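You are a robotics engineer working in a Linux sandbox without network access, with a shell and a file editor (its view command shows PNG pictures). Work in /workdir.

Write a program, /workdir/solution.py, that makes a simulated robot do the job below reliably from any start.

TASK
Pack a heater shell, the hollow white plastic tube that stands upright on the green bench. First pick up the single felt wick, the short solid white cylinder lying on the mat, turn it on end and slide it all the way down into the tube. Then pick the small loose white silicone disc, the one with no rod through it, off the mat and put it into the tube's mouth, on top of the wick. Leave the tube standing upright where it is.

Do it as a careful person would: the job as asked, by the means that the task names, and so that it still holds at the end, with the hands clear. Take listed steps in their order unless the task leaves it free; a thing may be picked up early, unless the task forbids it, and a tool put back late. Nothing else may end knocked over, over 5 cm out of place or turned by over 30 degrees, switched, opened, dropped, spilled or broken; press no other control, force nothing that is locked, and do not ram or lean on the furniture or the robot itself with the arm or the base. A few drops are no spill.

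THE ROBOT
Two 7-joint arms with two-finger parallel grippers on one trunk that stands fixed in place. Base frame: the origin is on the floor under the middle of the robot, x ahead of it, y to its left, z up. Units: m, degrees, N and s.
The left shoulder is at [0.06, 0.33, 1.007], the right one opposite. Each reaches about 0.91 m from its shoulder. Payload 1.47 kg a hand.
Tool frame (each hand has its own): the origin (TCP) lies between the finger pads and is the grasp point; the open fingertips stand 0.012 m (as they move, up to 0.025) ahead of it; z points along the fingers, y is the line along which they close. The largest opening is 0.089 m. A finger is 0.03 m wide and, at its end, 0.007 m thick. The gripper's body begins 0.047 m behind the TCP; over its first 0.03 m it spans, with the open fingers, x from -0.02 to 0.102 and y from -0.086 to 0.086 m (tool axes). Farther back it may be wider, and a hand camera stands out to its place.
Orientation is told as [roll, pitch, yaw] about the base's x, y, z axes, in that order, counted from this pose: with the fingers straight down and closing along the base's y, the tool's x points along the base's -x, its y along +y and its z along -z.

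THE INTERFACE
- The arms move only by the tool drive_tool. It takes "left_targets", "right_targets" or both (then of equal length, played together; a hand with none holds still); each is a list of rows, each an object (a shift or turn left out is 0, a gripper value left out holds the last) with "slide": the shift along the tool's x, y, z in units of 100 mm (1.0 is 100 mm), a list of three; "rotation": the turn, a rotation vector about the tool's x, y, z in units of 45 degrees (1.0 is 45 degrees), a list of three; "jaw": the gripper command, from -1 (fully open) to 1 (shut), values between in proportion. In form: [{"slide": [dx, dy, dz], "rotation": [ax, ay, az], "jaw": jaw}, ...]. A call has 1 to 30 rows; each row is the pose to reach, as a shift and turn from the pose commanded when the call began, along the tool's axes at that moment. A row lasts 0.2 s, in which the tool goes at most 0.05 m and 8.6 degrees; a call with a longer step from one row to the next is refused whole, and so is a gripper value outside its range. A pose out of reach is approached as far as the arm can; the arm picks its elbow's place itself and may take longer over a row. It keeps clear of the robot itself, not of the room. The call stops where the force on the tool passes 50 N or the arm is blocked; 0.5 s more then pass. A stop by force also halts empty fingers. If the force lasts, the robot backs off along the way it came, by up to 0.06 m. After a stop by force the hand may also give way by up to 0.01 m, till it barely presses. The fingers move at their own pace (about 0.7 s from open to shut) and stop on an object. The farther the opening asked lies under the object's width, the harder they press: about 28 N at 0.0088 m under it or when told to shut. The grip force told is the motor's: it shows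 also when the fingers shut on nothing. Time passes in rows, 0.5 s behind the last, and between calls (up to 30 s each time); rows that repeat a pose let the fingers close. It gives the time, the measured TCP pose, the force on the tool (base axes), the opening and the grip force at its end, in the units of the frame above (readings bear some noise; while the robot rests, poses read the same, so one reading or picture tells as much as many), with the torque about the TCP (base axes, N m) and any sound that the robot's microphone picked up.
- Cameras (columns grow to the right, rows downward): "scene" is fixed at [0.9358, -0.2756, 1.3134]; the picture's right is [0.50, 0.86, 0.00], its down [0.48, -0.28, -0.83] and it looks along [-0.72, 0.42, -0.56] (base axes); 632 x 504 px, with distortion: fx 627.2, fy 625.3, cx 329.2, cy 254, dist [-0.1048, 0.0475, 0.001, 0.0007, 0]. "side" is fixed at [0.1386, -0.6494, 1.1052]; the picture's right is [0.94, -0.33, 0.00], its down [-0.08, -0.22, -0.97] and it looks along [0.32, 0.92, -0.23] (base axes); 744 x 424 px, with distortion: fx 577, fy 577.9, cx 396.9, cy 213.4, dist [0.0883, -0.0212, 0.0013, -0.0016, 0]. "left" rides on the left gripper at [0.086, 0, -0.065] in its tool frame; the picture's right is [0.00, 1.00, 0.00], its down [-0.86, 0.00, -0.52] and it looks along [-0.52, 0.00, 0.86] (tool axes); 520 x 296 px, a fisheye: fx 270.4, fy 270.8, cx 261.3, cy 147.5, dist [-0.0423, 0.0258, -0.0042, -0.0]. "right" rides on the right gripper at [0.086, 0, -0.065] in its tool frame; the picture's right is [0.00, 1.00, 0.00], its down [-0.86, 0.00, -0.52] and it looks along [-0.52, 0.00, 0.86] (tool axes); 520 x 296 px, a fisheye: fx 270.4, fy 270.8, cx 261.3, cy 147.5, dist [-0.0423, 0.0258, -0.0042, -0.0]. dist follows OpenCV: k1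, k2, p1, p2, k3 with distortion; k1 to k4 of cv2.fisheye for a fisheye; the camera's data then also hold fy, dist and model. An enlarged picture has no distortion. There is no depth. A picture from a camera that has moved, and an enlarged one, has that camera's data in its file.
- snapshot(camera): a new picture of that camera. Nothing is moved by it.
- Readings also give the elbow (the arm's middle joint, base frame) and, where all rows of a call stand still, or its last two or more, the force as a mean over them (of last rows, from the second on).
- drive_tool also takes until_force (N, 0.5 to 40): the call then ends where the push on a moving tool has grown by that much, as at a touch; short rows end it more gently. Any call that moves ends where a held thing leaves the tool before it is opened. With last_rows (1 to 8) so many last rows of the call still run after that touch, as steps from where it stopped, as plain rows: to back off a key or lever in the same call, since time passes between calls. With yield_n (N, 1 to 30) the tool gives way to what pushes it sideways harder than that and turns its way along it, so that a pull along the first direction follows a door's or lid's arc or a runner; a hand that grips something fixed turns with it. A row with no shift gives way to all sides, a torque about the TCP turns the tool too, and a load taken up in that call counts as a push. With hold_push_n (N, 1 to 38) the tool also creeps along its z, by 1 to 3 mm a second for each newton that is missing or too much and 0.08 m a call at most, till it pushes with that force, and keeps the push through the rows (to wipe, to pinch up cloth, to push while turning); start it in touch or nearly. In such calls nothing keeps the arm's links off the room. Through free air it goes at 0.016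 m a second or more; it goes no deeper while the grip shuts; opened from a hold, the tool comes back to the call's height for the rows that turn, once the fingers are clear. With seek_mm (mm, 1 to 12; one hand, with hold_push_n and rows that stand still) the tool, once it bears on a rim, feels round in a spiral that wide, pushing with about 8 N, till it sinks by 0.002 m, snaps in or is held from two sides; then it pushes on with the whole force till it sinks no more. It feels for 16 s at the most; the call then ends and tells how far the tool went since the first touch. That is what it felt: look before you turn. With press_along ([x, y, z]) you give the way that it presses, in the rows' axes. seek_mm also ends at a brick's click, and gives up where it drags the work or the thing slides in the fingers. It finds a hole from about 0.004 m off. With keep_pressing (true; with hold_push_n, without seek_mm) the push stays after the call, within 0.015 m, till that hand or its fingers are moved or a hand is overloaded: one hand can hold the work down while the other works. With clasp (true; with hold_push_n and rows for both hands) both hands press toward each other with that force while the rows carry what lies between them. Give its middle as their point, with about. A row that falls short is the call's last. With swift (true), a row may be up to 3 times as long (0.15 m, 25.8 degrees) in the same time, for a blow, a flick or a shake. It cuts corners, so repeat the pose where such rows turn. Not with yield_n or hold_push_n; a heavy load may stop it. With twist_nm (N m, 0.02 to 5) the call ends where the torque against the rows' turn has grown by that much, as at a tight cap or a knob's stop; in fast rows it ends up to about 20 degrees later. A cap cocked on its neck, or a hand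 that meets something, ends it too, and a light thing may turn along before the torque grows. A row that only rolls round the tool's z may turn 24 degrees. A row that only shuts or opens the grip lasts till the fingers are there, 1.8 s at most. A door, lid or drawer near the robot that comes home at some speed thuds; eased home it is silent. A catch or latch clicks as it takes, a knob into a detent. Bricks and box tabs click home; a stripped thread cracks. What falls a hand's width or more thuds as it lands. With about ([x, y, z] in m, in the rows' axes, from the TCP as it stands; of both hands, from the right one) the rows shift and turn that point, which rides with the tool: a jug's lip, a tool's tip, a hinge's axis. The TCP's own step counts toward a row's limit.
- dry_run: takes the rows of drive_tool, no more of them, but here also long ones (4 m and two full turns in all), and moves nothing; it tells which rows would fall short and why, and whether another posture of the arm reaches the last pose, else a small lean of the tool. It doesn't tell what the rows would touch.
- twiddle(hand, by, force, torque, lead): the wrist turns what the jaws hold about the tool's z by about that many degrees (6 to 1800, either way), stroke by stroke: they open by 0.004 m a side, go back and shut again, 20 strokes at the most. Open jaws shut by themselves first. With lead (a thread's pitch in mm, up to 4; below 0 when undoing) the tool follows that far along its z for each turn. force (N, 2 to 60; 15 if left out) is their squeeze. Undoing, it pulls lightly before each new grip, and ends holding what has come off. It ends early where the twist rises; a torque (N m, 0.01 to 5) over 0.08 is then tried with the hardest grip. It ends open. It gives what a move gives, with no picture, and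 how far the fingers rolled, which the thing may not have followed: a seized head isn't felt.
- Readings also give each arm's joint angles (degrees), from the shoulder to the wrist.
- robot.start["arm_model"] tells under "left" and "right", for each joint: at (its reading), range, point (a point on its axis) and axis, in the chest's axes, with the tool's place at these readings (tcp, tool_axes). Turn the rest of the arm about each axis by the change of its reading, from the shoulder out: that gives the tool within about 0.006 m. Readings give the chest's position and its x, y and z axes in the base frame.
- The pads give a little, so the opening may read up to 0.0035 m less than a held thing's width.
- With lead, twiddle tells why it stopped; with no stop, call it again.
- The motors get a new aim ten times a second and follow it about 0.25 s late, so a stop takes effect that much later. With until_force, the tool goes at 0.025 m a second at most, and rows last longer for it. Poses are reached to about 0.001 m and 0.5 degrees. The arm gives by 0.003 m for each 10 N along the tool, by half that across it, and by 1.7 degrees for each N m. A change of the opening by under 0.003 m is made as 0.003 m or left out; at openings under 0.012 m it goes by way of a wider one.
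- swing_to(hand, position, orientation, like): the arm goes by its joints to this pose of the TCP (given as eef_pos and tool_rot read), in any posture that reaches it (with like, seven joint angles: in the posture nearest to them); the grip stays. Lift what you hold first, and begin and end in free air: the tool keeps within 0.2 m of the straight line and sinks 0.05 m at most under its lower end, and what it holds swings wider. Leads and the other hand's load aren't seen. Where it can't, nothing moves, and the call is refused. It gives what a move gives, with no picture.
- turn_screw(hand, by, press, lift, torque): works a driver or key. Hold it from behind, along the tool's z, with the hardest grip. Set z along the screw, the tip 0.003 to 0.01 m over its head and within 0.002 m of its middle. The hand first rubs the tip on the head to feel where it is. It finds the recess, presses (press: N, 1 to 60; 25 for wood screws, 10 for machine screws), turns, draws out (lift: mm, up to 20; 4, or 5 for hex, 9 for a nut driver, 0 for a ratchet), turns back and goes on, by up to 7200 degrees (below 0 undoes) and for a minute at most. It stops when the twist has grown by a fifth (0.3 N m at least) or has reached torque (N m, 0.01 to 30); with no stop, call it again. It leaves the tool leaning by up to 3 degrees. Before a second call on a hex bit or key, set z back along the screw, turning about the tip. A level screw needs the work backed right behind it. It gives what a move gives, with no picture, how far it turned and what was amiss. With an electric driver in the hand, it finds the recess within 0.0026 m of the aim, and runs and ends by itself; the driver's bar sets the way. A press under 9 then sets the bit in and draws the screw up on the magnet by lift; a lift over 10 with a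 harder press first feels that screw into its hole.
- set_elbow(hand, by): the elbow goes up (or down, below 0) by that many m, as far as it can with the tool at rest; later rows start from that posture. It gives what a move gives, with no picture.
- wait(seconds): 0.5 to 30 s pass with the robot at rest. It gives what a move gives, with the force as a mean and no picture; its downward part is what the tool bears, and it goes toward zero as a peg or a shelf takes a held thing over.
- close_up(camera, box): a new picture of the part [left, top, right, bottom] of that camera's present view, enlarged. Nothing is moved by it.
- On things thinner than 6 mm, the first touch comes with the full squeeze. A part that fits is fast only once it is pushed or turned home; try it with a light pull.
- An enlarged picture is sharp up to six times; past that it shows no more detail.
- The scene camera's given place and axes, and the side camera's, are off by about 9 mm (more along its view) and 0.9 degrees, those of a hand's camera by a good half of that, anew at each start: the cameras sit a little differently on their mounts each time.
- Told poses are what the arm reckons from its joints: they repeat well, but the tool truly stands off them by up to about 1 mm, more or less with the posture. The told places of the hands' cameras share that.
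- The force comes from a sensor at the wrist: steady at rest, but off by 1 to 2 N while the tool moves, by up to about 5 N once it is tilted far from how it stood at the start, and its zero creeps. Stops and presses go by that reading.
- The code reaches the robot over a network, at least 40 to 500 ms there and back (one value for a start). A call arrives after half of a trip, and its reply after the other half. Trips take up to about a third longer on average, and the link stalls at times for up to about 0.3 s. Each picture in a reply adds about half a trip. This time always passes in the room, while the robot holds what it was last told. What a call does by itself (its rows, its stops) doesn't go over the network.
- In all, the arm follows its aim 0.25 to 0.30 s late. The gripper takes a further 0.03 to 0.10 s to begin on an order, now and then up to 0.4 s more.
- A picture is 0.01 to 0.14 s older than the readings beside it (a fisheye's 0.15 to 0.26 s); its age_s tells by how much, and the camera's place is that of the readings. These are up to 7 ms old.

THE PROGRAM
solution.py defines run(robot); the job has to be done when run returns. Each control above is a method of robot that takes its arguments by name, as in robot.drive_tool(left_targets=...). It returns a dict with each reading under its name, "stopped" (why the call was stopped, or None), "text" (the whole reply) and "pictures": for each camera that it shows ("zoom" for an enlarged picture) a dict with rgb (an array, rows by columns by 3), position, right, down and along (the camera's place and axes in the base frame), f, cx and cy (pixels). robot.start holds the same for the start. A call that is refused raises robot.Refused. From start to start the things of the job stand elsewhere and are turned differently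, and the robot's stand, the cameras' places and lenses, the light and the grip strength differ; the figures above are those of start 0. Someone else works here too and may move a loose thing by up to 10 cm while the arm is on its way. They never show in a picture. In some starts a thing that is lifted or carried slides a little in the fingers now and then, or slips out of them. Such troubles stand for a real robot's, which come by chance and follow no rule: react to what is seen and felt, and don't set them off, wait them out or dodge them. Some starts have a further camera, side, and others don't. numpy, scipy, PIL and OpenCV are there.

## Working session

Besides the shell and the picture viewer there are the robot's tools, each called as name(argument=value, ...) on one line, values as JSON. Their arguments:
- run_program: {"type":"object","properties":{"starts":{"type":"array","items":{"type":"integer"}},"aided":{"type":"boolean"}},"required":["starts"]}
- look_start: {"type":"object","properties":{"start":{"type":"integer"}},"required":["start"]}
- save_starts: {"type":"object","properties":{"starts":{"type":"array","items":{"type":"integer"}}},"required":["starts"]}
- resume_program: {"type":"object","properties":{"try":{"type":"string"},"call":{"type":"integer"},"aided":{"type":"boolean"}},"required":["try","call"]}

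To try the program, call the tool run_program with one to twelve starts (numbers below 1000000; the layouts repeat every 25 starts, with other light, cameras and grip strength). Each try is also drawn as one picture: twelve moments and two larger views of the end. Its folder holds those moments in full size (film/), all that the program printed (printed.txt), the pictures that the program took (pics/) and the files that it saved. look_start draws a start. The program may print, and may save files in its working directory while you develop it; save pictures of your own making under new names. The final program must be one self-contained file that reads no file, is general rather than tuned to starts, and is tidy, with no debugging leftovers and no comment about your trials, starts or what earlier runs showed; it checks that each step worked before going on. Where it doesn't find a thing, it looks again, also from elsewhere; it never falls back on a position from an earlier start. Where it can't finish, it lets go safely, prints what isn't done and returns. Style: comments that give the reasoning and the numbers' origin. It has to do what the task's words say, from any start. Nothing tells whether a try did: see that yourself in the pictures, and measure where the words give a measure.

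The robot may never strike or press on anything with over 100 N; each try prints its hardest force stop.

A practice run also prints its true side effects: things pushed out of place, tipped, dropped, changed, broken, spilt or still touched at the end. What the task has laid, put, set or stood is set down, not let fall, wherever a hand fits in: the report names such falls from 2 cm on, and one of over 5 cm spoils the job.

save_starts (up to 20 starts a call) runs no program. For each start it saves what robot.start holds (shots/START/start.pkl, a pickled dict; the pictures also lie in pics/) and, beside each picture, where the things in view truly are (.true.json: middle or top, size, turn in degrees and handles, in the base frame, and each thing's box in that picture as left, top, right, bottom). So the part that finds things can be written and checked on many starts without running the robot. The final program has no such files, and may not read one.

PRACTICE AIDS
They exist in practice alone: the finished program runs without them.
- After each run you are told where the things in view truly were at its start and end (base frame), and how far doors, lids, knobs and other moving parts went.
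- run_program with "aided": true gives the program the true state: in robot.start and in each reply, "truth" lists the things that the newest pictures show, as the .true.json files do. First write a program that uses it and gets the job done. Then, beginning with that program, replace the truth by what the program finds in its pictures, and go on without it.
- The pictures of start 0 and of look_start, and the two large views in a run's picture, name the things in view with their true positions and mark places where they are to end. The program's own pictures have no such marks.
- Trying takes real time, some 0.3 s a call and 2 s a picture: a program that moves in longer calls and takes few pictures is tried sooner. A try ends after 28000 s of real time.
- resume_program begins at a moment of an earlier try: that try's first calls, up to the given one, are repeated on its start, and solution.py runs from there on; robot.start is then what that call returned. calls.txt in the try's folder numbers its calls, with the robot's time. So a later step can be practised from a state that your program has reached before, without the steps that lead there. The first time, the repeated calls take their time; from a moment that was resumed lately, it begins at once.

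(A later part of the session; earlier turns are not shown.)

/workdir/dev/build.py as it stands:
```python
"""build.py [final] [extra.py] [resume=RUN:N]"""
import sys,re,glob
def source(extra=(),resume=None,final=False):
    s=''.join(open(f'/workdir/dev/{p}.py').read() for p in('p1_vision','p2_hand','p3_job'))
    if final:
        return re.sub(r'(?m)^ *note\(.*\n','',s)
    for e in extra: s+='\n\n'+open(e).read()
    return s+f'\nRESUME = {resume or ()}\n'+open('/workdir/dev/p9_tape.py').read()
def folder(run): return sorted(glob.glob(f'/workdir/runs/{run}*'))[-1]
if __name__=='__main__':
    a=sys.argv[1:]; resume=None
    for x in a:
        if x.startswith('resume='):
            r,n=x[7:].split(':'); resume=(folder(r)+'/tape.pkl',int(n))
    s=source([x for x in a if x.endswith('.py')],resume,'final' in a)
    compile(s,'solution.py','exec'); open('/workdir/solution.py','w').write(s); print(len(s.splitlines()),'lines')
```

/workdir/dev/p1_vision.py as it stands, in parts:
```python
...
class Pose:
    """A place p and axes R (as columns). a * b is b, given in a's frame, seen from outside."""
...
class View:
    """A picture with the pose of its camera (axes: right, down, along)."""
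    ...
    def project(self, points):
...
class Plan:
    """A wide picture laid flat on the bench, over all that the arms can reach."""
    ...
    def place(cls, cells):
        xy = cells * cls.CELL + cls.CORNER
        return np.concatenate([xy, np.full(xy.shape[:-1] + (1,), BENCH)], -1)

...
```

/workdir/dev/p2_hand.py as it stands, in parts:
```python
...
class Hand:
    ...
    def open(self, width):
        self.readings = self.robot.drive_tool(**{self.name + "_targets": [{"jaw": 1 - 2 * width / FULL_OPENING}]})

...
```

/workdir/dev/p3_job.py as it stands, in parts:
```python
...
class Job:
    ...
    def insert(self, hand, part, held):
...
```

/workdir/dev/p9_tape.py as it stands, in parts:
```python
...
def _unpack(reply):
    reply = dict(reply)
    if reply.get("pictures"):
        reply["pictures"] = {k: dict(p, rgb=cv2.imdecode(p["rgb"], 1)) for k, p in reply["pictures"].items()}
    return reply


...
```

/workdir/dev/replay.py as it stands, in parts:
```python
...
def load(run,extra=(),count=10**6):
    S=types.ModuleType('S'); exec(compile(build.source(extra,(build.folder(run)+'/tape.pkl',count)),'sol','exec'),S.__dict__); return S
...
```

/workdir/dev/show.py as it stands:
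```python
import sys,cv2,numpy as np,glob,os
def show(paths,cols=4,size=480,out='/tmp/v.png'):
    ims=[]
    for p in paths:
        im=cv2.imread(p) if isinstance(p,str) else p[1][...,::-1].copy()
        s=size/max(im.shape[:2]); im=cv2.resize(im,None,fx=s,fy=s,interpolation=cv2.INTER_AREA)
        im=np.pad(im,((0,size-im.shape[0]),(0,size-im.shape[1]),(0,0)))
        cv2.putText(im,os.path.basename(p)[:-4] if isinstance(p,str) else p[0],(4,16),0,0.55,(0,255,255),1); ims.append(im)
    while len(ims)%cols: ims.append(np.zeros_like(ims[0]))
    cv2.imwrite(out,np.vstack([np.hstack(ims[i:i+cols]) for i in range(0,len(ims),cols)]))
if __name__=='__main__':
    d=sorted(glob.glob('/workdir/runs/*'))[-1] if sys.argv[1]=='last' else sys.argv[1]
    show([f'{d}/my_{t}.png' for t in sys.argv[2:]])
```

View /tmp/v.png

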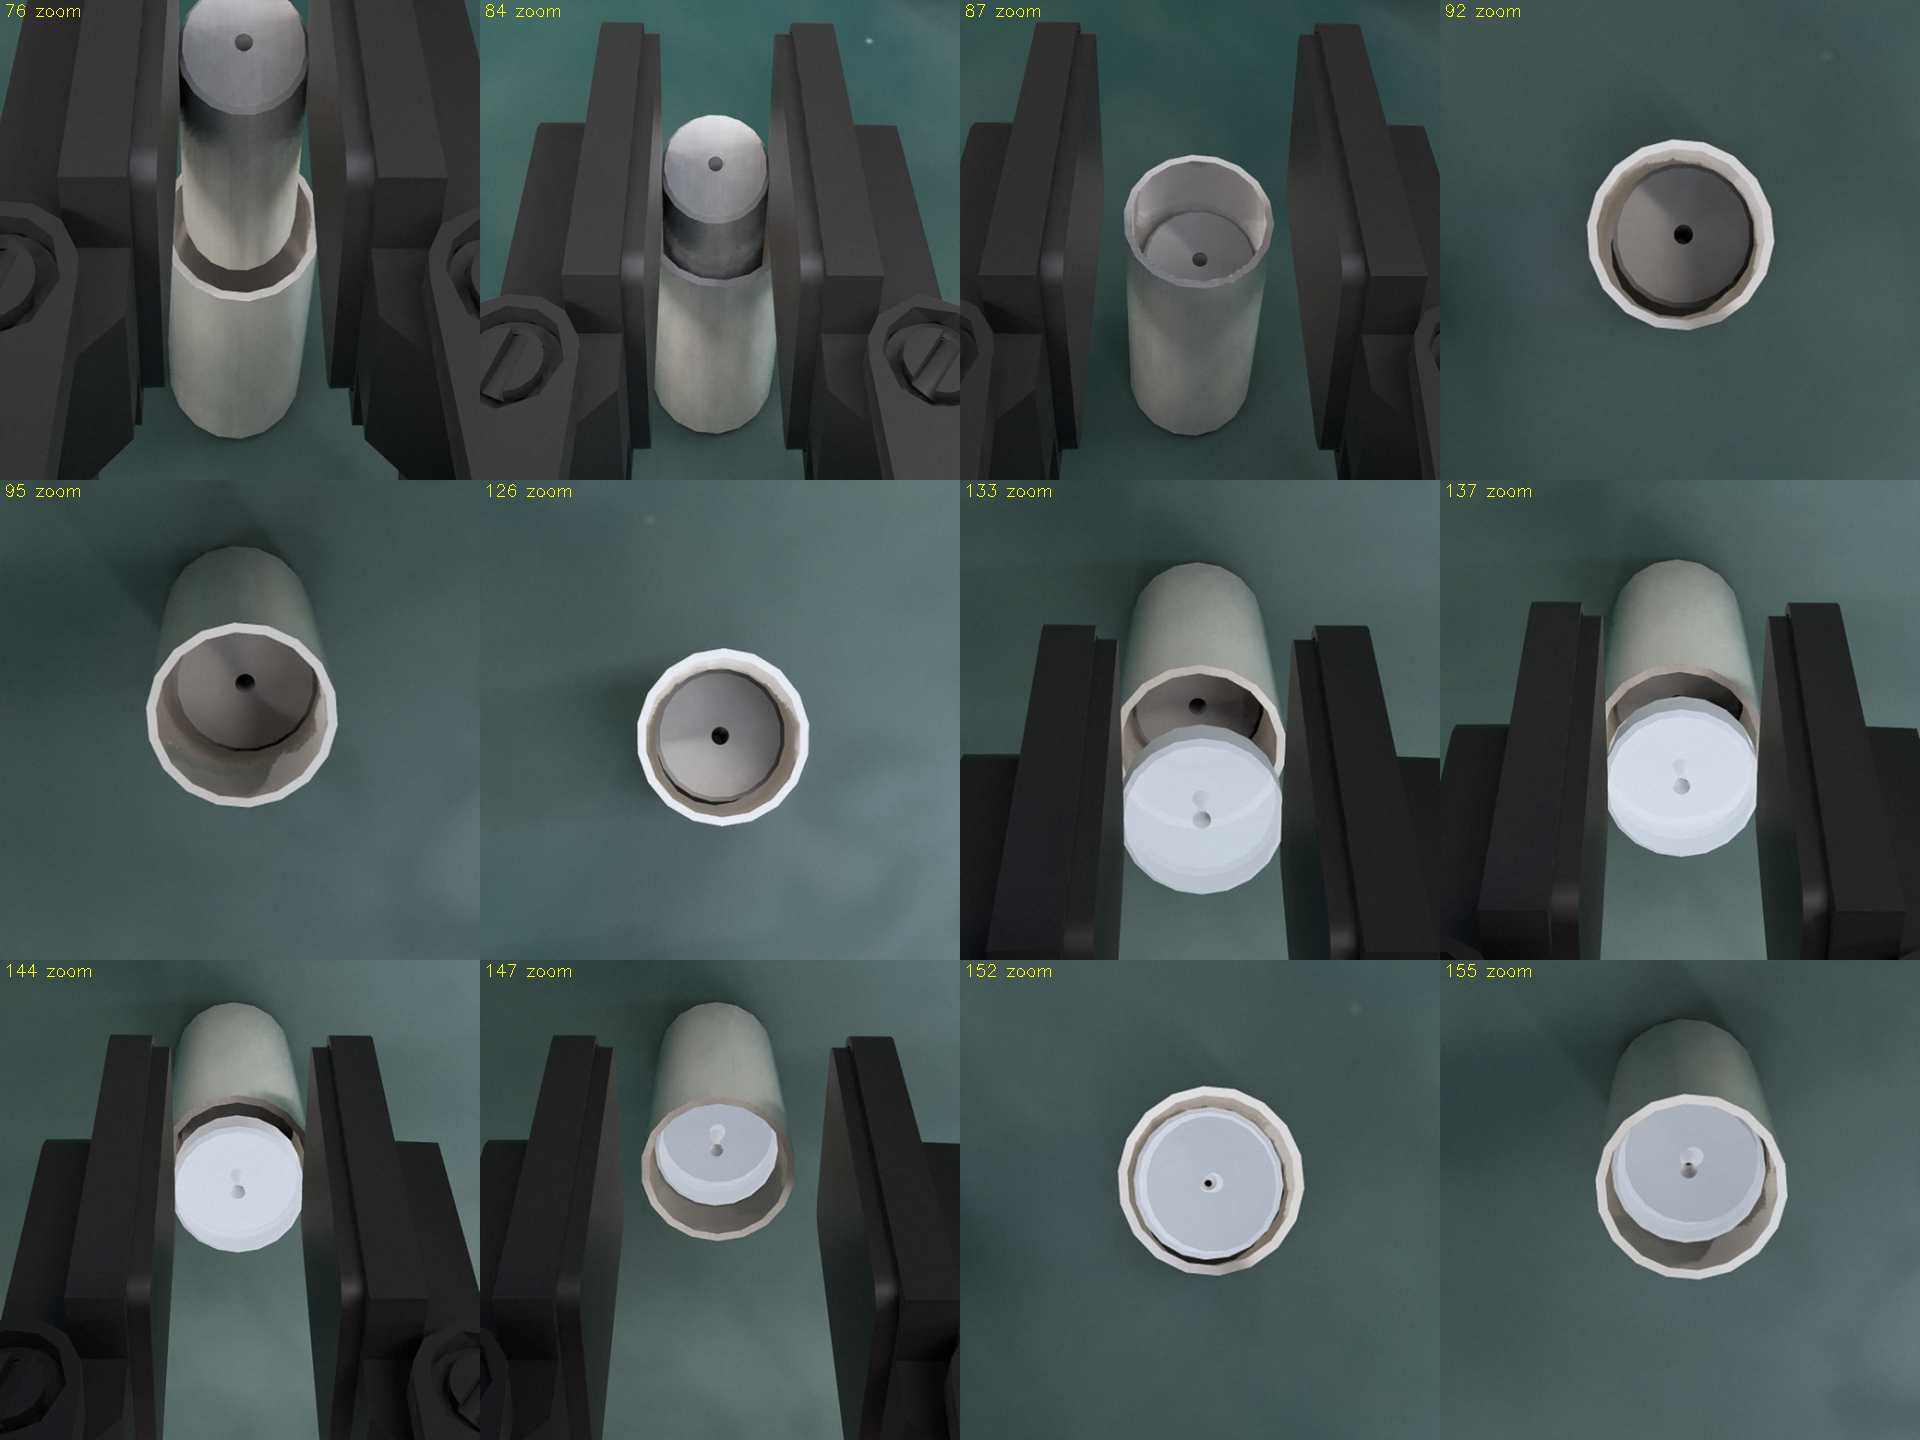

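```bash
cd /workdir; ls runs/006_start0 runs/007_start0; for r in 005_start0 006_start0 007_start0 008_start0 008_start1; do echo == $r; grep -v "settle\|measure" runs/$r/printed.txt | cut -c1-200 | tail -32; done; grep -h "left the tool" runs/*/calls.txt | head
```

```text
runs/006_start0:
calls.txt
film
film.png
log.pkl
my_cal0.png
my_cal1.png
my_cal2.png
my_cal3.png
my_cal4.png
my_cal5.png
my_cal6.png
my_sc.png
my_si.png
my_w0.png
my_w1.png
my_w2.png
my_w3.png
my_w4.png
my_w5.png
my_w5f.png
my_w6.png
my_w6f.png
pics
printed.txt
solution.py

runs/007_start0:
calls.txt
film
film.png
pics
printed.txt
solution.py
tape.pkl
== 005_start0
z3 10 [ 0.1 -0.5  0.1] [ 0.1 -0.3 -0.7] [ 0.1 -0.3 -0.6] [0.0, 0.0, 0.0] [156.8, -45.0, -117.5, 97.4, -43.6, 65.4, -128.0]
diag 1 [-0.3  0.2  0.4] [-0.1  0.8  0. ] [-0.2  0.6  0.1] [0.0, 0.0, 0.0] [156.5, -45.0, -117.2, 97.5, -43.7, 65.6, -128.0]
diag 1 [-0.2  0.1 -0.1] [-0.6  0.1  0.1] [-0.5  0.1  0.2] [0.0, 0.0, 0.0] [156.4, -45.2, -117.0, 97.5, -43.9, 65.7, -127.8]
diag 1 [-0.1  0.2 -0.2] [0.  0.3 0.1] [-0.1  0.2  0.3] [0.0, 0.0, 0.1] [156.3, -45.4, -116.8, 97.4, -44.1, 65.8, -127.7]
diag 1 [-0.6 -0.2  0.2] [ 0.2  0.5 -0.1] [-0.2  0.   0. ] [0.0, 0.0, 0.0] [156.8, -44.7, -117.7, 97.5, -43.2, 65.3, -128.2]
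diag 1 [-0.3 -0.1  0.2] [-0.1  0.6 -0.1] [-0.3  0.3  0. ] [0.0, 0.0, 0.0] [156.7, -44.8, -117.5, 97.5, -43.4, 65.4, -128.1]
diag 8 [-0.2  0.5  0.1] [ 0.   0.6 -0.2] [ 0.1  0.7 -0.1] [0.0, 0.0, 0.0] [156.6, -45.1, -117.2, 97.4, -43.7, 65.6, -128.0]
diag 8 [ 0.   0.3 -0.1] [-0.2 -0.2  0.4] [-0.2 -0.2  0.3] [0.0, 0.0, 0.0] [156.5, -45.2, -117.0, 97.4, -43.9, 65.7, -127.8]
diag 8 [-0.2 -0.   0.5] [-0.6  0.  -0.1] [-0.6 -0.1 -0.1] [0.0, 0.0, 0.0] [156.3, -45.4, -116.7, 97.5, -44.2, 65.8, -127.6]
diag 8 [ 0.1 -0.   0.2] [-0.2  0.3  0.3] [-0.2  0.3  0.3] [0.0, 0.0, 0.0] [156.7, -44.8, -117.4, 97.5, -43.4, 65.5, -128.1]
diag 8 [-0.2  0.3 -0.4] [ 0.1  0.1 -0.5] [ 0.1  0.1 -0.3] [0.0, 0.0, 0.0] [156.6, -45.1, -117.3, 97.4, -43.7, 65.6, -127.9]
x10 [-0.6  0.  -0.3] [ 0.   0.3 -0.7] [ 0.   0.1 -0.9] [0.0, 0.0, 0.0] [156.5, -45.3, -117.0, 97.4, -44.1, 65.7, -127.8]
x10 [-0.6  0.6 -0.7] [-0.4  0.  -0.6] [-0.5 -0.2 -0.7] [0.0, 0.0, 0.0] [156.8, -44.7, -117.8, 97.6, -43.2, 65.2, -128.2]
x10 [-0.5  0.3 -0.8] [-0.5 -0.1 -0.5] [-0.1  0.2 -0.3] [0.0, 0.0, 0.0] [156.7, -44.9, -117.5, 97.5, -43.5, 65.4, -128.0]
x10 [-0.6  0.  -0.4] [ 0.   0.1 -0.7] [-0.6  0.7 -0.4] [0.0, 0.0, 0.0] [156.4, -45.1, -117.1, 97.6, -43.8, 65.5, -127.9]
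x10 [ 0.1  0.6 -0.5] [-0.2  0.5 -0.7] [-0.3  0.3 -0.7] [0.0, 0.0, 0.0] [156.3, -45.4, -116.9, 97.5, -44.1, 65.7, -127.7]
y10 [-0.6 -0.4 -0.8] [ 0.   0.7 -0.7] [-0.2  0.3 -0.6] [0.0, 0.0, 0.1] [156.8, -44.8, -117.6, 97.5, -43.4, 65.3, -128.1]
y10 [-0.5 -0.1 -0.8] [-0.2  0.1 -0.4] [-0.4 -0.1 -0.3] [0.0, 0.0, 0.1] [156.6, -45.0, -117.3, 97.5, -43.7, 65.5, -127.9]
y10 [-0.2 -0.4 -0.4] [-0.3  0.7 -0.2] [-0.6  0.2  0. ] [0.0, 0.0, 0.0] [156.4, -45.2, -117.0, 97.5, -43.9, 65.6, -127.8]
y10 [-0.3 -0.3 -0.2] [ 0.2  0.9 -0.4] [-0.2  0.6 -0.2] [0.0, 0.0, 0.1] [156.2, -45.4, -116.7, 97.5, -44.2, 65.8, -127.7]
y10 [-0.8  0.4 -0.3] [-0.4  0.5 -0.1] [-0.6  0.1  0. ] [0.0, 0.0, 0.0] [156.7, -44.8, -117.5, 97.6, -43.4, 65.3, -128.1]
dither [ 0.   0.1 -0.1] [ 0.   0.1 -0.1]
dither [ 0.   0.2 -0.3] [ 0.   0.2 -0.3]
dither [ 0.   0.  -0.1] [ 0.   0.  -0.1]
dither [-0.3  0.4 -0.2] [-0.3  0.4 -0.2]
dither [ 0.2 -0.3 -0.1] [ 0.2 -0.2 -0.1]
dither [ 0.1  0.1 -0.5] [ 0.1  0.1 -0.5]
dither [-0.4  0.2 -0.6] [-0.4  0.2 -0.6]
dither [-0.2  0.2 -0.5] [-0.2  0.2 -0.5]
slow [[-0.3, 0.0, -0.6], [-0.3, 0.1, -0.2], [-0.3, 0.1, -0.3], [-0.4, -0.1, -0.3], [-0.3, 0.2, -0.2], [-0.6, 0.2, -0.6], [-0.5, 0.1, -0.3], [-0.7, 0.1, -0.4], [-0.5, 0.1, -0.2], [-0.4, 0.1, -0.3], [-0
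slow [[-0.1, 0.3, -0.7], [-0.2, 0.4, -0.6], [-0.2, 0.3, 0.4], [-0.1, 0.6, -0.5], [-0.1, 0.4, -0.5], [-0.3, 0.4, -0.8], [0.1, 0.2, -0.6], [0.0, 0.2, 0.3], [-0.1, 0.5, -0.5], [-0.1, 0.3, -0.5], [-0.1, 0
slow [[-0.2, 0.3, -0.4], [-0.5, 0.4, -0.1], [-0.5, 0.5, -0.2], [-0.5, 0.3, -0.2], [-0.4, 0.4, -0.1], [-0.5, 0.5, -0.2], [-0.7, 0.5, -0.4], [-0.7, 0.5, -0.2], [-0.4, 0.4, -0.4], [-0.5, 0.4, -0.3], [-0.
== 006_start0
move right [ 0.5739 -0.0835  0.7743] -> [0.5742, -0.0843, 0.7786] [0.0, 45.1, -150.0] [-20.5, 51.4, 56.7, 132.2, 35.8, -42.6, -63.1] [-0.3, -0.4, 0.4] 0.0175 stopped in row 10 (right hand): the force 
TOUCH 45 [0.1 0.5 0.2] [-0.2, -0.3, 0.3] 0.0175
move right [ 0.5739 -0.0835  0.8083] -> [0.5733, -0.0846, 0.8079] [0.0, 45.1, -150.0] [-21.5, 44.9, 58.7, 133.5, 40.2, -38.8, -62.7] [-0.3, -0.5, -0.3] 0.0175 None [] 53.4
move right [ 0.571  -0.0852  0.8072] -> [0.5718, -0.0848, 0.8069] [-0.2, -10.3, -150.2] [44.4, 39.4, -23.7, 90.1, 15.6, 64.4, -13.7] [0.3, -0.4, -1.1] 0.0175 None [] 56.5
move right [ 0.571  -0.0852  0.7822] -> [0.5716, -0.0853, 0.7836] [0.2, -9.9, -149.8] [44.2, 41.1, -23.0, 91.5, 15.9, 60.9, -14.2] [0.2, 0.3, 0.1] 0.0175 None [] 57.6
move right [ 0.571  -0.0852  0.7732] -> [0.5704, -0.0852, 0.7774] [0.2, -10.0, -149.8] [44.1, 41.6, -22.7, 91.8, 16.0, 60.2, -14.2] [-0.5, -0.3, 1.0] 0.0175 stopped in row 16 (right hand): the force o
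TOUCH -10 [-0.2 -0.   0.3] [-0.2, 0.2, 0.3] 0.0175
move right [ 0.571  -0.0852  0.8072] -> [0.5702, -0.085, 0.8066] [-0.1, -9.7, -150.2] [44.3, 38.5, -23.2, 91.6, 15.1, 63.0, -13.4] [-0.6, 0.0, -0.1] 0.0175 None [] 64.5
move right [ 0.58  -0.08   0.805] -> [0.5806, -0.08, 0.8055] [-0.2, -0.1, -149.9] [45.3, 33.9, -22.8, 100.8, 17.0, 48.8, -15.4] [0.1, 0.3, 0.4] 0.0175 None [] 66.0
move right [ 0.58 -0.08  0.78] -> [0.5804, -0.0801, 0.7809] [0.2, 0.0, -149.9] [44.8, 36.4, -21.8, 101.4, 17.7, 45.7, -15.7] [-0.6, 0.1, 0.1] 0.0175 None [] 67.2
move right [ 0.58  -0.08   0.771] -> [0.58, -0.0801, 0.7754] [0.2, -0.1, -149.9] [44.7, 36.9, -21.6, 101.5, 17.9, 45.1, -15.8] [0.1, 0.1, 0.3] 0.0175 stopped in row 12 (right hand): the force on the t
TOUCH 0 [ 0.1 -0.2  0.4] [0.1, 0.1, 0.1] 0.0175
move right [ 0.58  -0.08   0.805] -> [0.5793, -0.0799, 0.8041] [-0.1, 0.1, -149.9] [45.1, 33.6, -22.3, 101.5, 16.5, 48.0, -15.1] [0.1, 0.3, 0.0] 0.0175 None [] 73.3
move right [ 0.58  -0.08   0.895] -> [0.5801, -0.0804, 0.8956] [-0.1, 0.2, -150.0] [45.8, 25.8, -24.0, 97.0, 11.9, 59.5, -12.1] [0.3, 0.3, 0.3] 0.0398 None [] 75.0
move right [0.5747 0.0813 0.8541] -> [0.5763, 0.0805, 0.8538] [0.0, 14.7, -145.4] [54.7, 35.1, -19.1, 94.0, 15.2, 38.5, -5.1] [-0.4, 0.0, 0.4] 0.0398 None [] 77.8
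move right [0.5738 0.0867 0.8541] -> [0.5735, 0.0874, 0.8544] [-0.2, 15.2, 164.9] [69.6, 43.8, -36.3, 85.1, 15.0, 49.6, 49.5] [0.0, 0.7, -0.6] 0.0398 None [] 82.4
move right [0.5794 0.0786 0.8541] -> [0.5787, 0.0791, 0.8539] [-0.5, 15.1, -94.9] [36.7, 37.0, -2.1, 86.8, 17.7, 48.1, -61.0] [0.1, -0.3, 0.0] 0.0398 None [] 88.0
move right [0.5785 0.0674 0.8577] -> [0.5775, 0.069, 0.858] [0.2, 44.9, -94.5] [11.9, 32.9, 21.6, 103.6, 55.6, 30.9, -103.1] [-0.6, -0.2, 0.6] 0.0398 None [] 92.1
move right [0.5655 0.0749 0.8577] -> [0.5669, 0.0728, 0.8573] [-0.3, 45.3, -145.5] [53.2, 32.6, -8.3, 98.6, 134.1, -6.7, -122.9] [0.2, -0.9, 0.5] 0.0398 None [] 96.8
move right [0.5747 0.0813 0.8941] -> [0.5734, 0.0823, 0.8942] [0.1, 14.7, -145.0] [80.2, 44.0, -54.8, 90.1, 43.9, 52.4, -20.8] [0.1, -0.5, 0.0] 0.0398 None [] 102.5
move right [0.5698 0.0778 0.8417] -> [0.5702, 0.0784, 0.8415] [0.1, 30.1, -145.1] [81.1, 40.6, -44.4, 106.5, 61.4, 21.2, -37.5] [-0.1, -0.2, 0.3] 0.0398 None [] 106.5
move right [0.5747 0.0813 0.9041] -> [0.5741, 0.0807, 0.9038] [0.2, 15.2, -144.8] [80.5, 42.9, -55.3, 90.4, 43.2, 52.4, -20.9] [0.0, -0.3, 0.3] 0.0398 None [] 110.2
move right [0.4709 0.0531 0.8826] -> [0.4708, 0.0532, 0.8837] [0.2, -9.8, -45.1] [84.9, 29.5, -45.1, 102.1, 12.8, 56.4, -98.3] [-0.4, -0.5, -0.1] 0.0335 None [] 113.7
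move right [0.4525 0.0715 0.8061] -> [0.4526, 0.0716, 0.8058] [-0.3, -10.0, -44.8] [84.3, 37.1, -40.7, 104.5, 17.9, 48.2, -97.8] [0.1, 0.1, 0.0] 0.0335 None [] 115.5
move right [0.4525 0.0715 0.7881] -> [0.4525, 0.0714, 0.7883] [-0.3, -9.9, -44.9] [83.2, 38.8, -39.2, 104.8, 18.8, 46.2, -98.0] [0.2, -0.1, 0.1] 0.0335 None [] 118.7
move right [0.4525 0.0715 0.7786] -> [0.4533, 0.0712, 0.7779] [0.3, -10.3, -45.4] [83.1, 39.8, -38.7, 105.4, 19.2, 44.3, -97.5] [0.1, -0.2, -0.2] 0.0335 None [] 123.1
jaw 0.6850393700787402 0.0148 2.9 [0.4534, 0.0713, 0.7782] [0.1, -0.2, -0.2]
move right [0.4525 0.0715 0.8961] -> [0.4515, 0.0711, 0.8966] [0.1, -9.9, -44.8] [87.9, 28.6, -45.7, 101.0, 12.0, 58.7, -95.5] [0.5, -0.2, -0.6] 0.0148 None [] 130.7
move right [0.5793 0.081  0.9215] -> [0.5798, 0.0813, 0.9212] [-0.3, 35.3, -100.2] [61.3, 30.8, -35.6, 97.1, 62.9, 48.8, -87.1] [-0.3, -0.1, 0.5] 0.0148 None [] 135.7
move right [0.5769 0.0671 0.8823] -> [0.5776, 0.0666, 0.8826] [2.9, 79.9, -97.4] [40.5, 35.6, -21.4, 111.4, 117.7, 72.2, -143.4] [-0.6, 0.1, 1.7] 0.0148 None [] 138.1
move right [0.5769 0.0671 0.8573] -> [0.5765, 0.0673, 0.8578] [-1.4, 79.7, -101.0] [39.5, 39.1, -20.6, 110.1, 118.2, 73.7, -144.5] [-0.7, -0.6, 1.1] 0.0148 None [] 139.9
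move right [0.5719 0.0371 0.8573] -> [0.5717, 0.0371, 0.8575] [-0.6, 80.1, -100.8] [37.4, 37.2, -21.5, 114.1, 116.7, 76.4, -146.4] [-0.6, -0.8, 1.3] 0.0148 None [] 144.9
== 007_start0
[35] calibrated 6 [4.37, 0.37, -7.06] [0.44, -0.13, -0.23] [579.31, 85.28, 800.66] [[1.55, -2.01, 0.28, 0.81, 0.45], [-0.01, 0.6, 0.49, 0.66, -0.31], [0.01, 1.25, -0.43, 0.73, 0.18], [-1.9, -0.41, -0.
[39] grip right [-44.84, -10.0] [39.25, 47.07]
[46] floor -0.32 [0.2, 0.1, 0.1]
[53] at grip [-0.39, -0.04, -0.2]
[54] gripped 14.4 2.9
[55] in hand [-0.59, -0.08, 0.69] [0.02, 0.21, 0.14] 0.85 0.86 0.85 -1.19
[55] in hand [-0.02, -0.09, 0.69] [0.02, 0.01, 0.13] 0.85 0.86 0.85 -1.1
[60] in hand [2.37, 0.01, 1.54] [-0.02, 4.75, -0.1] 1.0 0.85 0.85 -1.11
[60] in hand [0.04, 0.08, 1.56] [-0.01, 5.72, -0.03] 1.0 0.84 0.85 -1.03
[63] rim [-0.27, -0.86, -0.04] 0.96
Traceback (most recent call last):
  File "solution.py", line 872, in run
    _run(TAPE)
    ~~~~^^^^^^
  File "solution.py", line 799, in run
    job.insert(hand, part, held)
    ~~~~~~~~~~^^^^^^^^^^^^^^^^^^
  File "solution.py", line 766, in insert
    hand.go(over(0, 0.012))
    ~~~~~~~^^^^^^^^^^^^^^^^
  File "solution.py", line 433, in go
    self.follow(self.line(self.aim, target, step))
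    ~~~~~~~~~~~^^^^^^^^^^^^^^^^^^^^^^^^^^^^^^^^^^^
  File "solution.py", line 430, in follow
    raise Trouble(f"the {self.name} arm stopped: {stopped}")
== 008_start0
[47] in hand [-0.01, -0.17, 1.73] [0.19, 0.53, 1.06] 0.82 0.86 0.85 -1.15
[52] in hand [4.41, -0.12, 1.45] [0.05, 4.5, 0.28] 0.73 0.85 0.85 0.29
[52] in hand [0.01, 0.02, 1.38] [0.08, 5.77, 0.45] 0.71 0.84 0.85 -0.12
[54] in hand [4.32, -0.1, 1.5] [0.06, 4.7, 0.33] 0.68 0.85 0.85 0.23
[54] in hand [0.01, 0.02, 1.38] [0.08, 5.77, 0.42] 0.71 0.84 0.85 -0.1
[56] in hand [4.24, -0.11, 1.44] [0.05, 4.52, 0.26] 0.73 0.85 0.85 0.27
[56] in hand [0.01, 0.02, 1.38] [0.08, 5.81, 0.42] 0.71 0.84 0.85 -0.08
[58] in hand [4.42, -0.11, 1.45] [0.04, 4.46, 0.24] 0.73 0.85 0.85 0.26
[58] in hand [0.01, 0.04, 1.4] [0.08, 5.87, 0.45] 0.7 0.84 0.85 -0.1
[60] in hand [4.27, -0.09, 1.51] [0.06, 4.78, 0.31] 0.69 0.85 0.85 0.26
[60] in hand [0.01, 0.16, 1.75] [0.17, 7.25, 0.96] 0.67 0.84 0.85 -0.12
[64] in hand [4.38, -0.09, 1.5] [0.05, 4.71, 0.29] 0.69 0.85 0.85 0.25
[64] in hand [0.01, 0.16, 1.75] [0.17, 7.25, 0.96] 0.67 0.84 0.85 -0.11
[67] in hand [-0.61, 0.03, 0.95] [0.06, 3.9, 0.32] 0.8 0.85 0.85 -1.09
[67] in hand [-0.02, 0.02, 0.94] [0.06, 3.71, 0.34] 0.8 0.85 0.85 -0.93
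[70] in hand [4.53, -0.1, 1.45] [0.04, 4.45, 0.21] 0.72 0.85 0.85 0.34
[70] in hand [0.01, 0.17, 1.74] [0.17, 7.25, 0.96] 0.67 0.84 0.85 -0.11
[73] in hand [-0.77, 0.05, 0.94] [0.05, 3.95, 0.26] 0.69 0.85 0.85 -1.11
[73] in hand [-0.02, 0.03, 0.94] [0.05, 3.71, 0.3] 0.68 0.85 0.85 -0.93
[76] in hand [4.52, -0.1, 1.44] [0.04, 4.43, 0.21] 0.72 0.85 0.85 0.33
[76] in hand [0.01, 0.17, 1.75] [0.17, 7.25, 0.97] 0.68 0.84 0.85 -0.11
[79] in hand [-0.74, 0.05, 0.94] [0.05, 3.94, 0.27] 0.83 0.85 0.85 -1.09
[79] in hand [-0.02, 0.03, 0.94] [0.05, 3.69, 0.28] 0.83 0.85 0.85 -0.92
[80] in hand [-0.74, 0.05, 0.95] [0.05, 3.93, 0.26] 0.83 0.85 0.85 -1.11
[80] in hand [-0.02, 0.03, 0.94] [0.05, 3.69, 0.28] 0.83 0.85 0.85 -0.93
[83] in hand [0.28, -0.01, 0.33] [-0.03, 0.7, -0.12] 1.0 0.85 0.85 -1.14
[83] in hand [0.02, -0.0, 0.34] [-0.03, 0.78, -0.11] 1.0 0.85 0.85 -1.2
[86] rim [-0.16, -0.52, 0.07] 0.98
[98] in hand [0.17, 0.01, 0.01] [-0.01, -0.07, -0.03] 1.0 0.85 0.85 -1.15
[98] in hand [0.01, 0.01, 0.01] [-0.01, -0.02, -0.03] 1.0 0.85 0.85 -1.18
[99] rim [0.01, 0.46, 0.18] 1.0 miss [-0.09, 0.08, 21.15]
[102] inserted 24.76 False [0.51, -0.22, -24.45] [-0.6, -0.6, 0.9] [-35.0, 87.1, 73.5, 111.7, 10.3, 6.7, -105.7]
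== 008_start1
[46] in hand [-0.0, -0.19, 1.15] [0.1, 0.32, 0.56] 0.85 0.86 0.85 -1.14
[51] in hand [-0.48, -0.09, -0.18] [0.04, 6.67, 0.23] 1.0 0.85 0.85 -1.17
[51] in hand [-0.02, -0.09, -0.18] [0.04, 6.52, 0.24] 1.0 0.85 0.85 -1.06
[53] in hand [-0.47, -0.09, -0.18] [0.04, 6.66, 0.23] 1.0 0.85 0.85 -1.17
[53] in hand [-0.02, -0.09, -0.18] [0.04, 6.52, 0.23] 1.0 0.85 0.85 -1.06
[55] in hand [-0.51, -0.09, -0.18] [0.04, 6.67, 0.21] 1.0 0.85 0.85 -1.18
[55] in hand [-0.02, -0.09, -0.18] [0.04, 6.51, 0.23] 1.0 0.85 0.85 -1.06
[57] in hand [-0.51, -0.09, -0.18] [0.04, 6.68, 0.22] 1.0 0.85 0.85 -1.16
[57] in hand [-0.02, -0.09, -0.18] [0.04, 6.52, 0.23] 1.0 0.85 0.85 -1.04
[59] in hand [-0.6, -0.09, -0.18] [0.04, 6.7, 0.21] 1.0 0.85 0.85 -1.16
[59] in hand [-0.02, -0.09, -0.19] [0.04, 6.52, 0.22] 1.0 0.85 0.85 -1.02
[63] in hand [-0.62, -0.09, -0.18] [0.04, 6.71, 0.22] 1.0 0.85 0.85 -1.16
[63] in hand [-0.02, -0.08, -0.19] [0.04, 6.52, 0.23] 1.0 0.85 0.85 -1.02
[66] in hand [-1.25, -0.11, -0.05] [0.05, 6.39, 0.26] 0.73 0.84 0.85 -1.19
[66] in hand [-0.02, -0.09, -0.19] [0.04, 6.53, 0.22] 0.84 0.85 0.85 -1.04
[69] in hand [-0.57, -0.09, -0.18] [0.04, 6.69, 0.21] 1.0 0.85 0.85 -1.17
[69] in hand [-0.02, -0.09, -0.18] [0.04, 6.51, 0.21] 1.0 0.85 0.85 -1.04
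[72] in hand [-0.64, -0.09, -0.17] [0.03, 6.71, 0.18] 0.84 0.85 0.85 -1.17
[72] in hand [-0.02, -0.09, -0.19] [0.03, 6.52, 0.2] 0.82 0.85 0.85 -1.03
[75] in hand [0.66, -0.1, 0.84] [0.04, 5.63, 0.2] 0.99 0.85 0.85 -1.15
[75] in hand [0.04, -0.1, 0.84] [0.04, 5.82, 0.21] 1.0 0.85 0.85 -1.24
[78] in hand [0.6, -0.1, 0.84] [0.04, 5.64, 0.2] 0.76 0.85 0.85 -1.16
[78] in hand [0.04, -0.11, 0.86] [0.03, 6.01, 0.2] 0.77 0.84 0.85 -0.75
[79] in hand [0.67, -0.1, 0.83] [0.04, 5.66, 0.21] 0.78 0.85 0.85 -1.14
[79] in hand [0.01, -0.1, 0.82] [0.02, 6.75, 0.12] 0.7 0.83 0.85 0.08
[82] in hand [0.52, 0.03, 0.03] [0.02, -1.12, 0.07] 1.0 0.85 0.85 -1.16
[82] in hand [0.04, 0.03, 0.04] [0.02, -0.97, 0.07] 0.99 0.85 0.85 -1.23
[85] rim [0.62, -0.41, 0.28] 0.9
[89] in hand [0.49, -0.03, -0.03] [0.01, -0.1, 0.02] 0.93 0.85 0.85 -1.14
[89] in hand [0.04, -0.04, -0.02] [0.01, 0.05, 0.02] 0.93 0.85 0.85 -1.23
[90] rim [-0.34, 0.26, 0.09] 0.93 miss [-0.23, 0.04, 20.61]
[93] inserted 24.43 False [-0.13, -0.06, -24.29] [-0.6, 0.6, 1.5] [-30.9, 71.0, 66.3, 105.4, 55.1, 15.9, -135.9]
```

```bash
cd /workdir; cat > /tmp/t.py <<'E'
import sys; sys.path.insert(0,'/workdir/dev')
import replay as RP, pickle, numpy as np, cv2
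from show import show
S=RP.load('009_start3'); t=pickle.load(open('runs/009_start3/tape.pkl','rb'))
ims=[]
for n in (46,104):
    k=n
    while 'right_eef_pos' not in t[k][2]: k-=1
    pic=S._unpack(t[n][2])['pictures']['right']
    v=S.View(pic,S.Pose(pic['position'],np.c_[pic['right'],pic['down'],pic['along']]))
    P=S.Plan(v)
    px=v.project(P.place(np.stack(np.indices(P.SHAPE),-1))).astype(np.float32)
    rgb=cv2.remap(v.rgb,px[...,0],px[...,1],cv2.INTER_LINEAR).astype(np.uint8)
    m=rgb.copy(); m[~P.mat]=m[~P.mat]//2+np.array([120,0,0],np.uint8)
    ims+=[(f'{n}',rgb[::-1,::-1]),('mat',m[::-1,::-1])]
show(ims,2,900)
E
python3 /tmp/t.py
```

```text
(no output)
```

View /tmp/v.png

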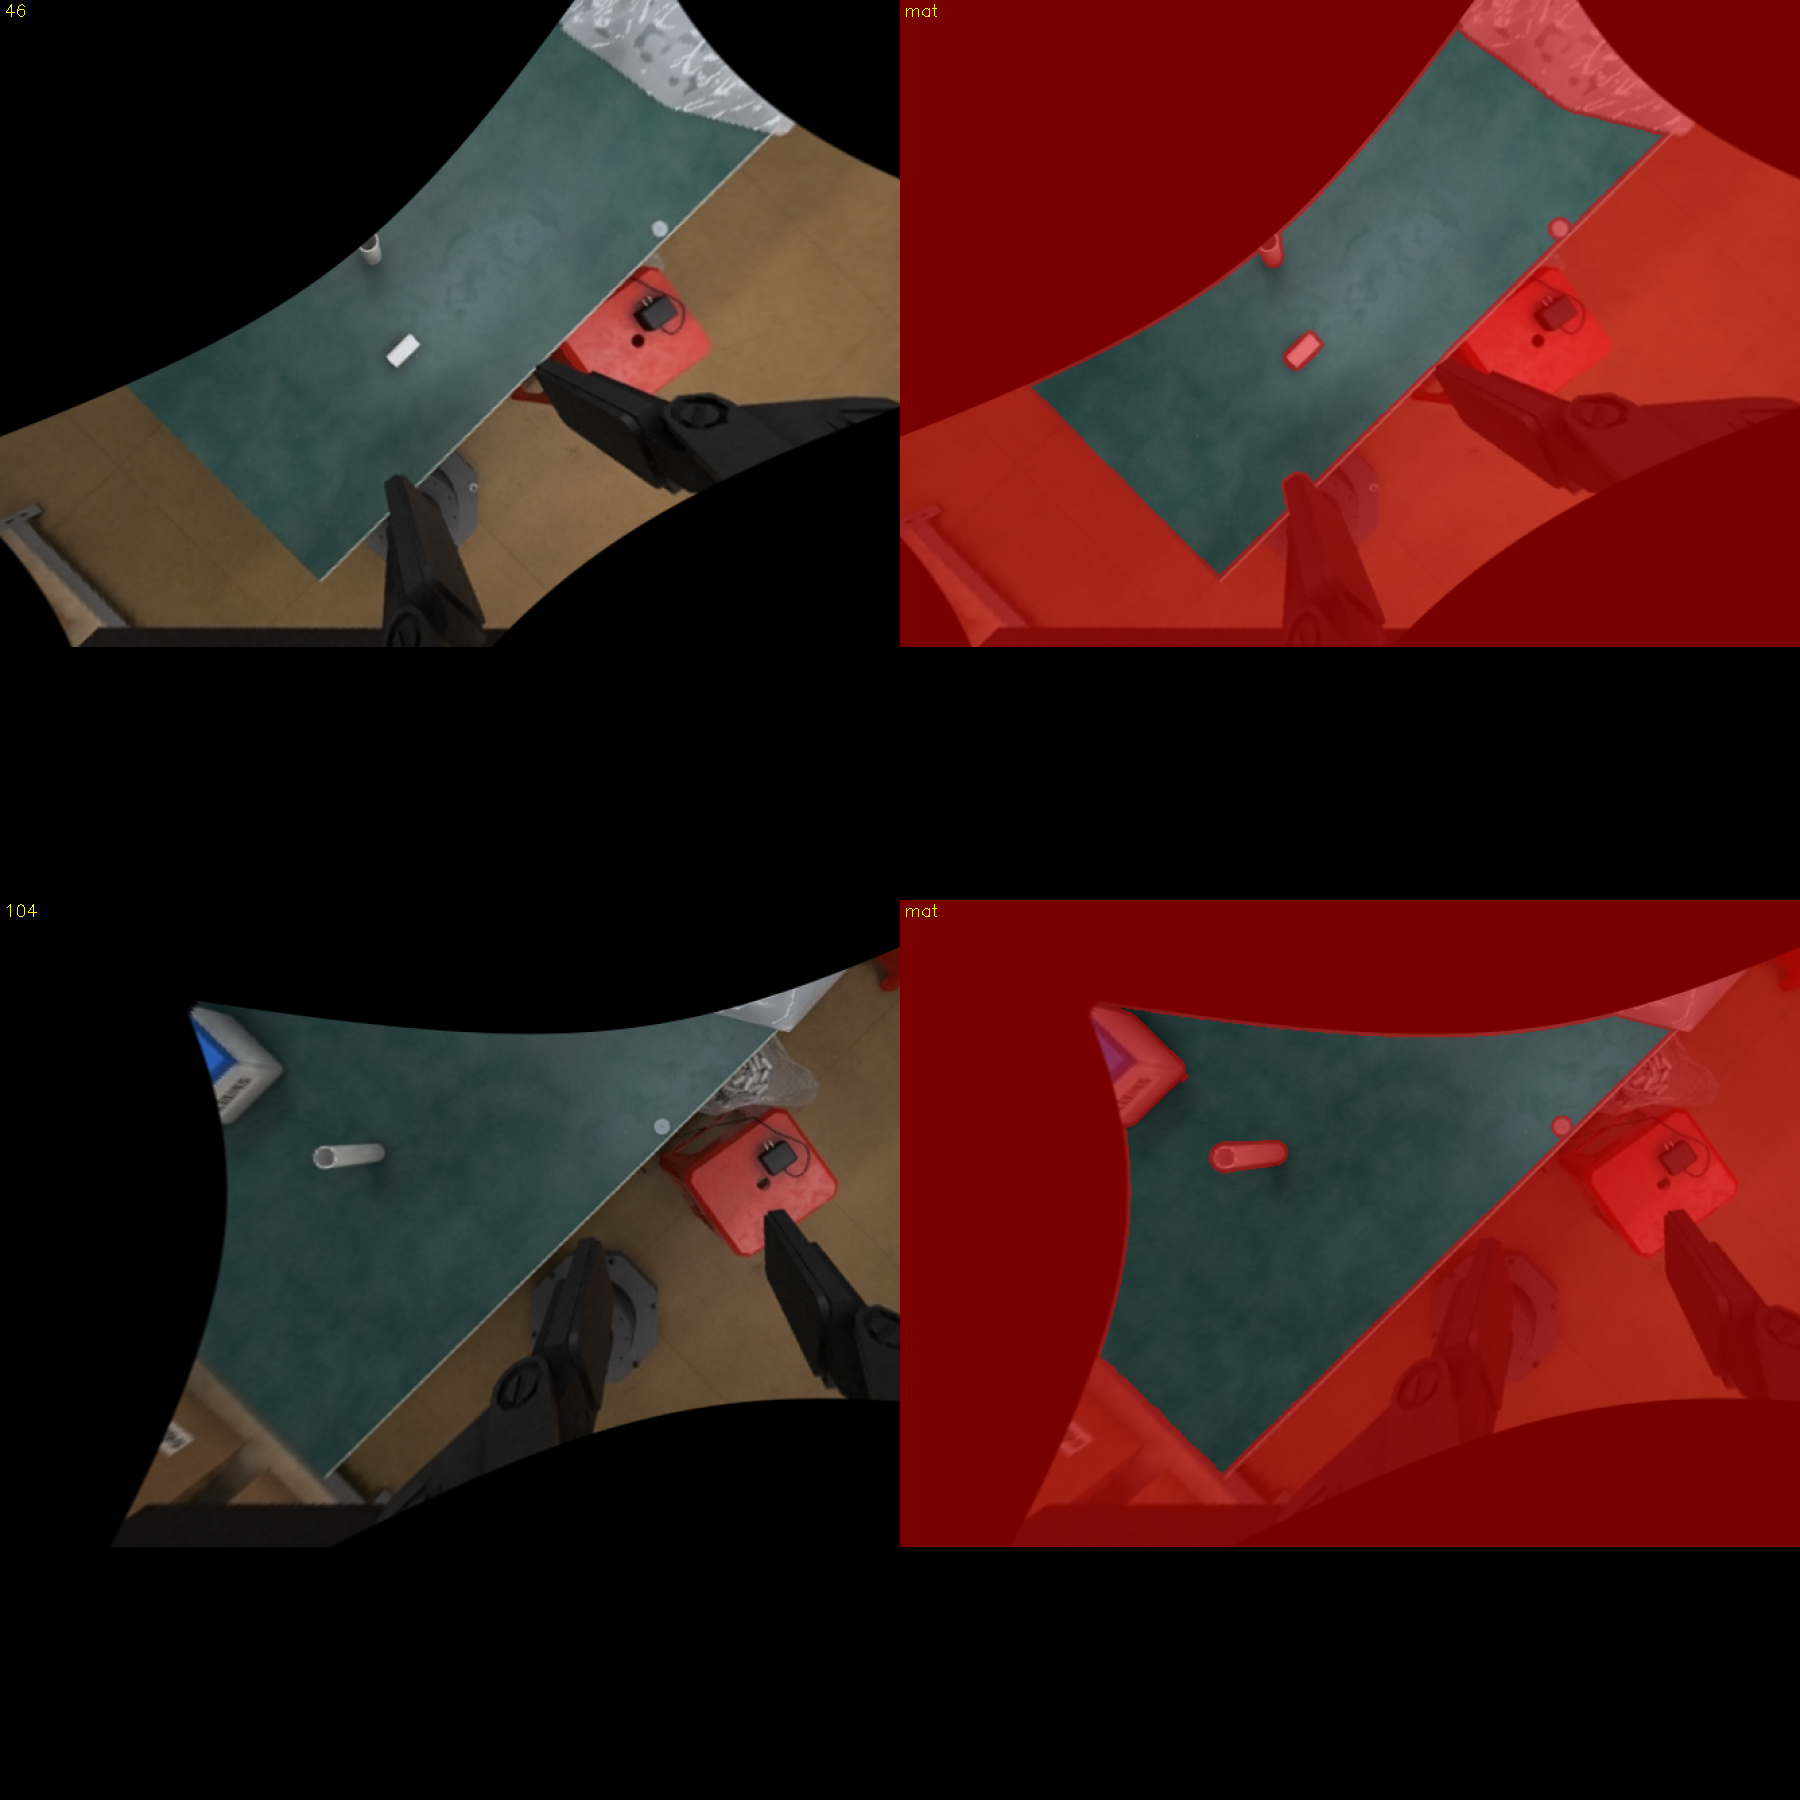

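```bash
cd /workdir; python3 - <<'E'
import json,glob,numpy as np
for s in range(25):
    th={}
    for f in glob.glob(f'shots/{s}/pics/*.true.json'):
        for t in json.load(open(f))['things']:
            c=t.get('centre') or t.get('top')
            th[(t['name'],tuple(c))]=t
    tube=[t for (n,c),t in th.items() if n=='plastic shell' and abs(c[2]-0.775)<0.002 and t['tilt']==0][0]
    p=np.array(tube['centre'])
    o=[]
    for (n,c),t in th.items():
        d=np.array(c)-p
        if n not in('first shell bore','fibre wick','sleeve tub','sleeve tub lid') and t is not tube and np.hypot(*d[:2])<0.45 and (d[1]<0 or n=='silicone disc' and c[2]<0.76):
            o.append(f"{n[:14]} {np.round(d[:2],2).tolist()} {t.get('size') if 'bag' in n else ''} y{t.get('yaw') if 'bag' in n else ''} {t.get('foot_top_z',[0,0])[1]}")
    print(s,p[:2],o[:4])
E
```

```text
0 [0.58  0.085] ['silicone disc [-0.13, -0.15]  y 0.755']
1 [0.615 0.05 ] []
2 [ 0.615 -0.021] []
3 [0.651 0.085] []
4 [0.615 0.12 ] ['silicone disc [0.08, -0.14]  y 0.755']
5 [0.544 0.05 ] []
6 [0.58  0.085] []
7 [0.651 0.085] []
8 [0.615 0.05 ] []
9 [ 0.615 -0.021] []
10 [0.615 0.049] []
11 [0.615 0.049] []
12 [0.58  0.085] []
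13 [0.544 0.05 ] []
14 [0.651 0.014] []
15 [0.651 0.014] []
16 [0.615 0.05 ] []
17 [0.615 0.12 ] []
18 [ 0.615 -0.021] []
19 [0.615 0.05 ] []
20 [0.58  0.085] []
21 [0.58  0.014] []
22 [0.58  0.014] []
23 [0.58  0.014] []
24 [0.651 0.085] []
```

```bash
cd /workdir; python3 - <<'E'
import pickle,cv2,sys
sys.path.insert(0,'dev')
from show import show
t=pickle.load(open('runs/009_start3/tape.pkl','rb'))
im=cv2.imdecode(t[85][2]['pictures']['scene']['rgb'],1)
im2=cv2.imdecode(t[145][2]['pictures']['scene']['rgb'],1)
show([('wick',im),('disc',im2)],2,950)
print(t[0][2]['arm_model']['right'])
E
```

```text
{'at': [61.2, -30.06, -23.46, 121.45, -11.51, 86.51, -138.69], 'range': [[-175.0, 175.0], [-116.0, 118.0], [-175.0, 175.0], [-3.0, 181.0], [-175.0, 175.0], [-95.0, 178.0], [-175.0, 175.0]], 'point': [[0.06, -0.33, 0.0], [0.06, -0.33, 0.0], [-0.0107, -0.4586, 0.2536], [0.0277, -0.4322, 0.2777], [0.2981, -0.2151, 0.3331], [0.2981, -0.2151, 0.3331], [0.3553, -0.1648, 0.2362]], 'axis': [[0.0, 0.0, 1.0], [-0.8763, 0.4817, 0.0], [-0.2413, -0.439, 0.8655], [-0.6379, 0.7438, 0.1994], [0.7498, 0.659, -0.0596], [-0.6602, 0.7511, 0.0003], [0.0007, 0.001, -1.0]], 'slides': [False, False, False, False, False, False, False], 'tcp': [0.3554, -0.1647, 0.0864], 'tool_axes': [[-1.0, -0.0001, -0.0007], [-0.0001, 1.0, 0.001], [0.0007, 0.001, -1.0]]}
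```

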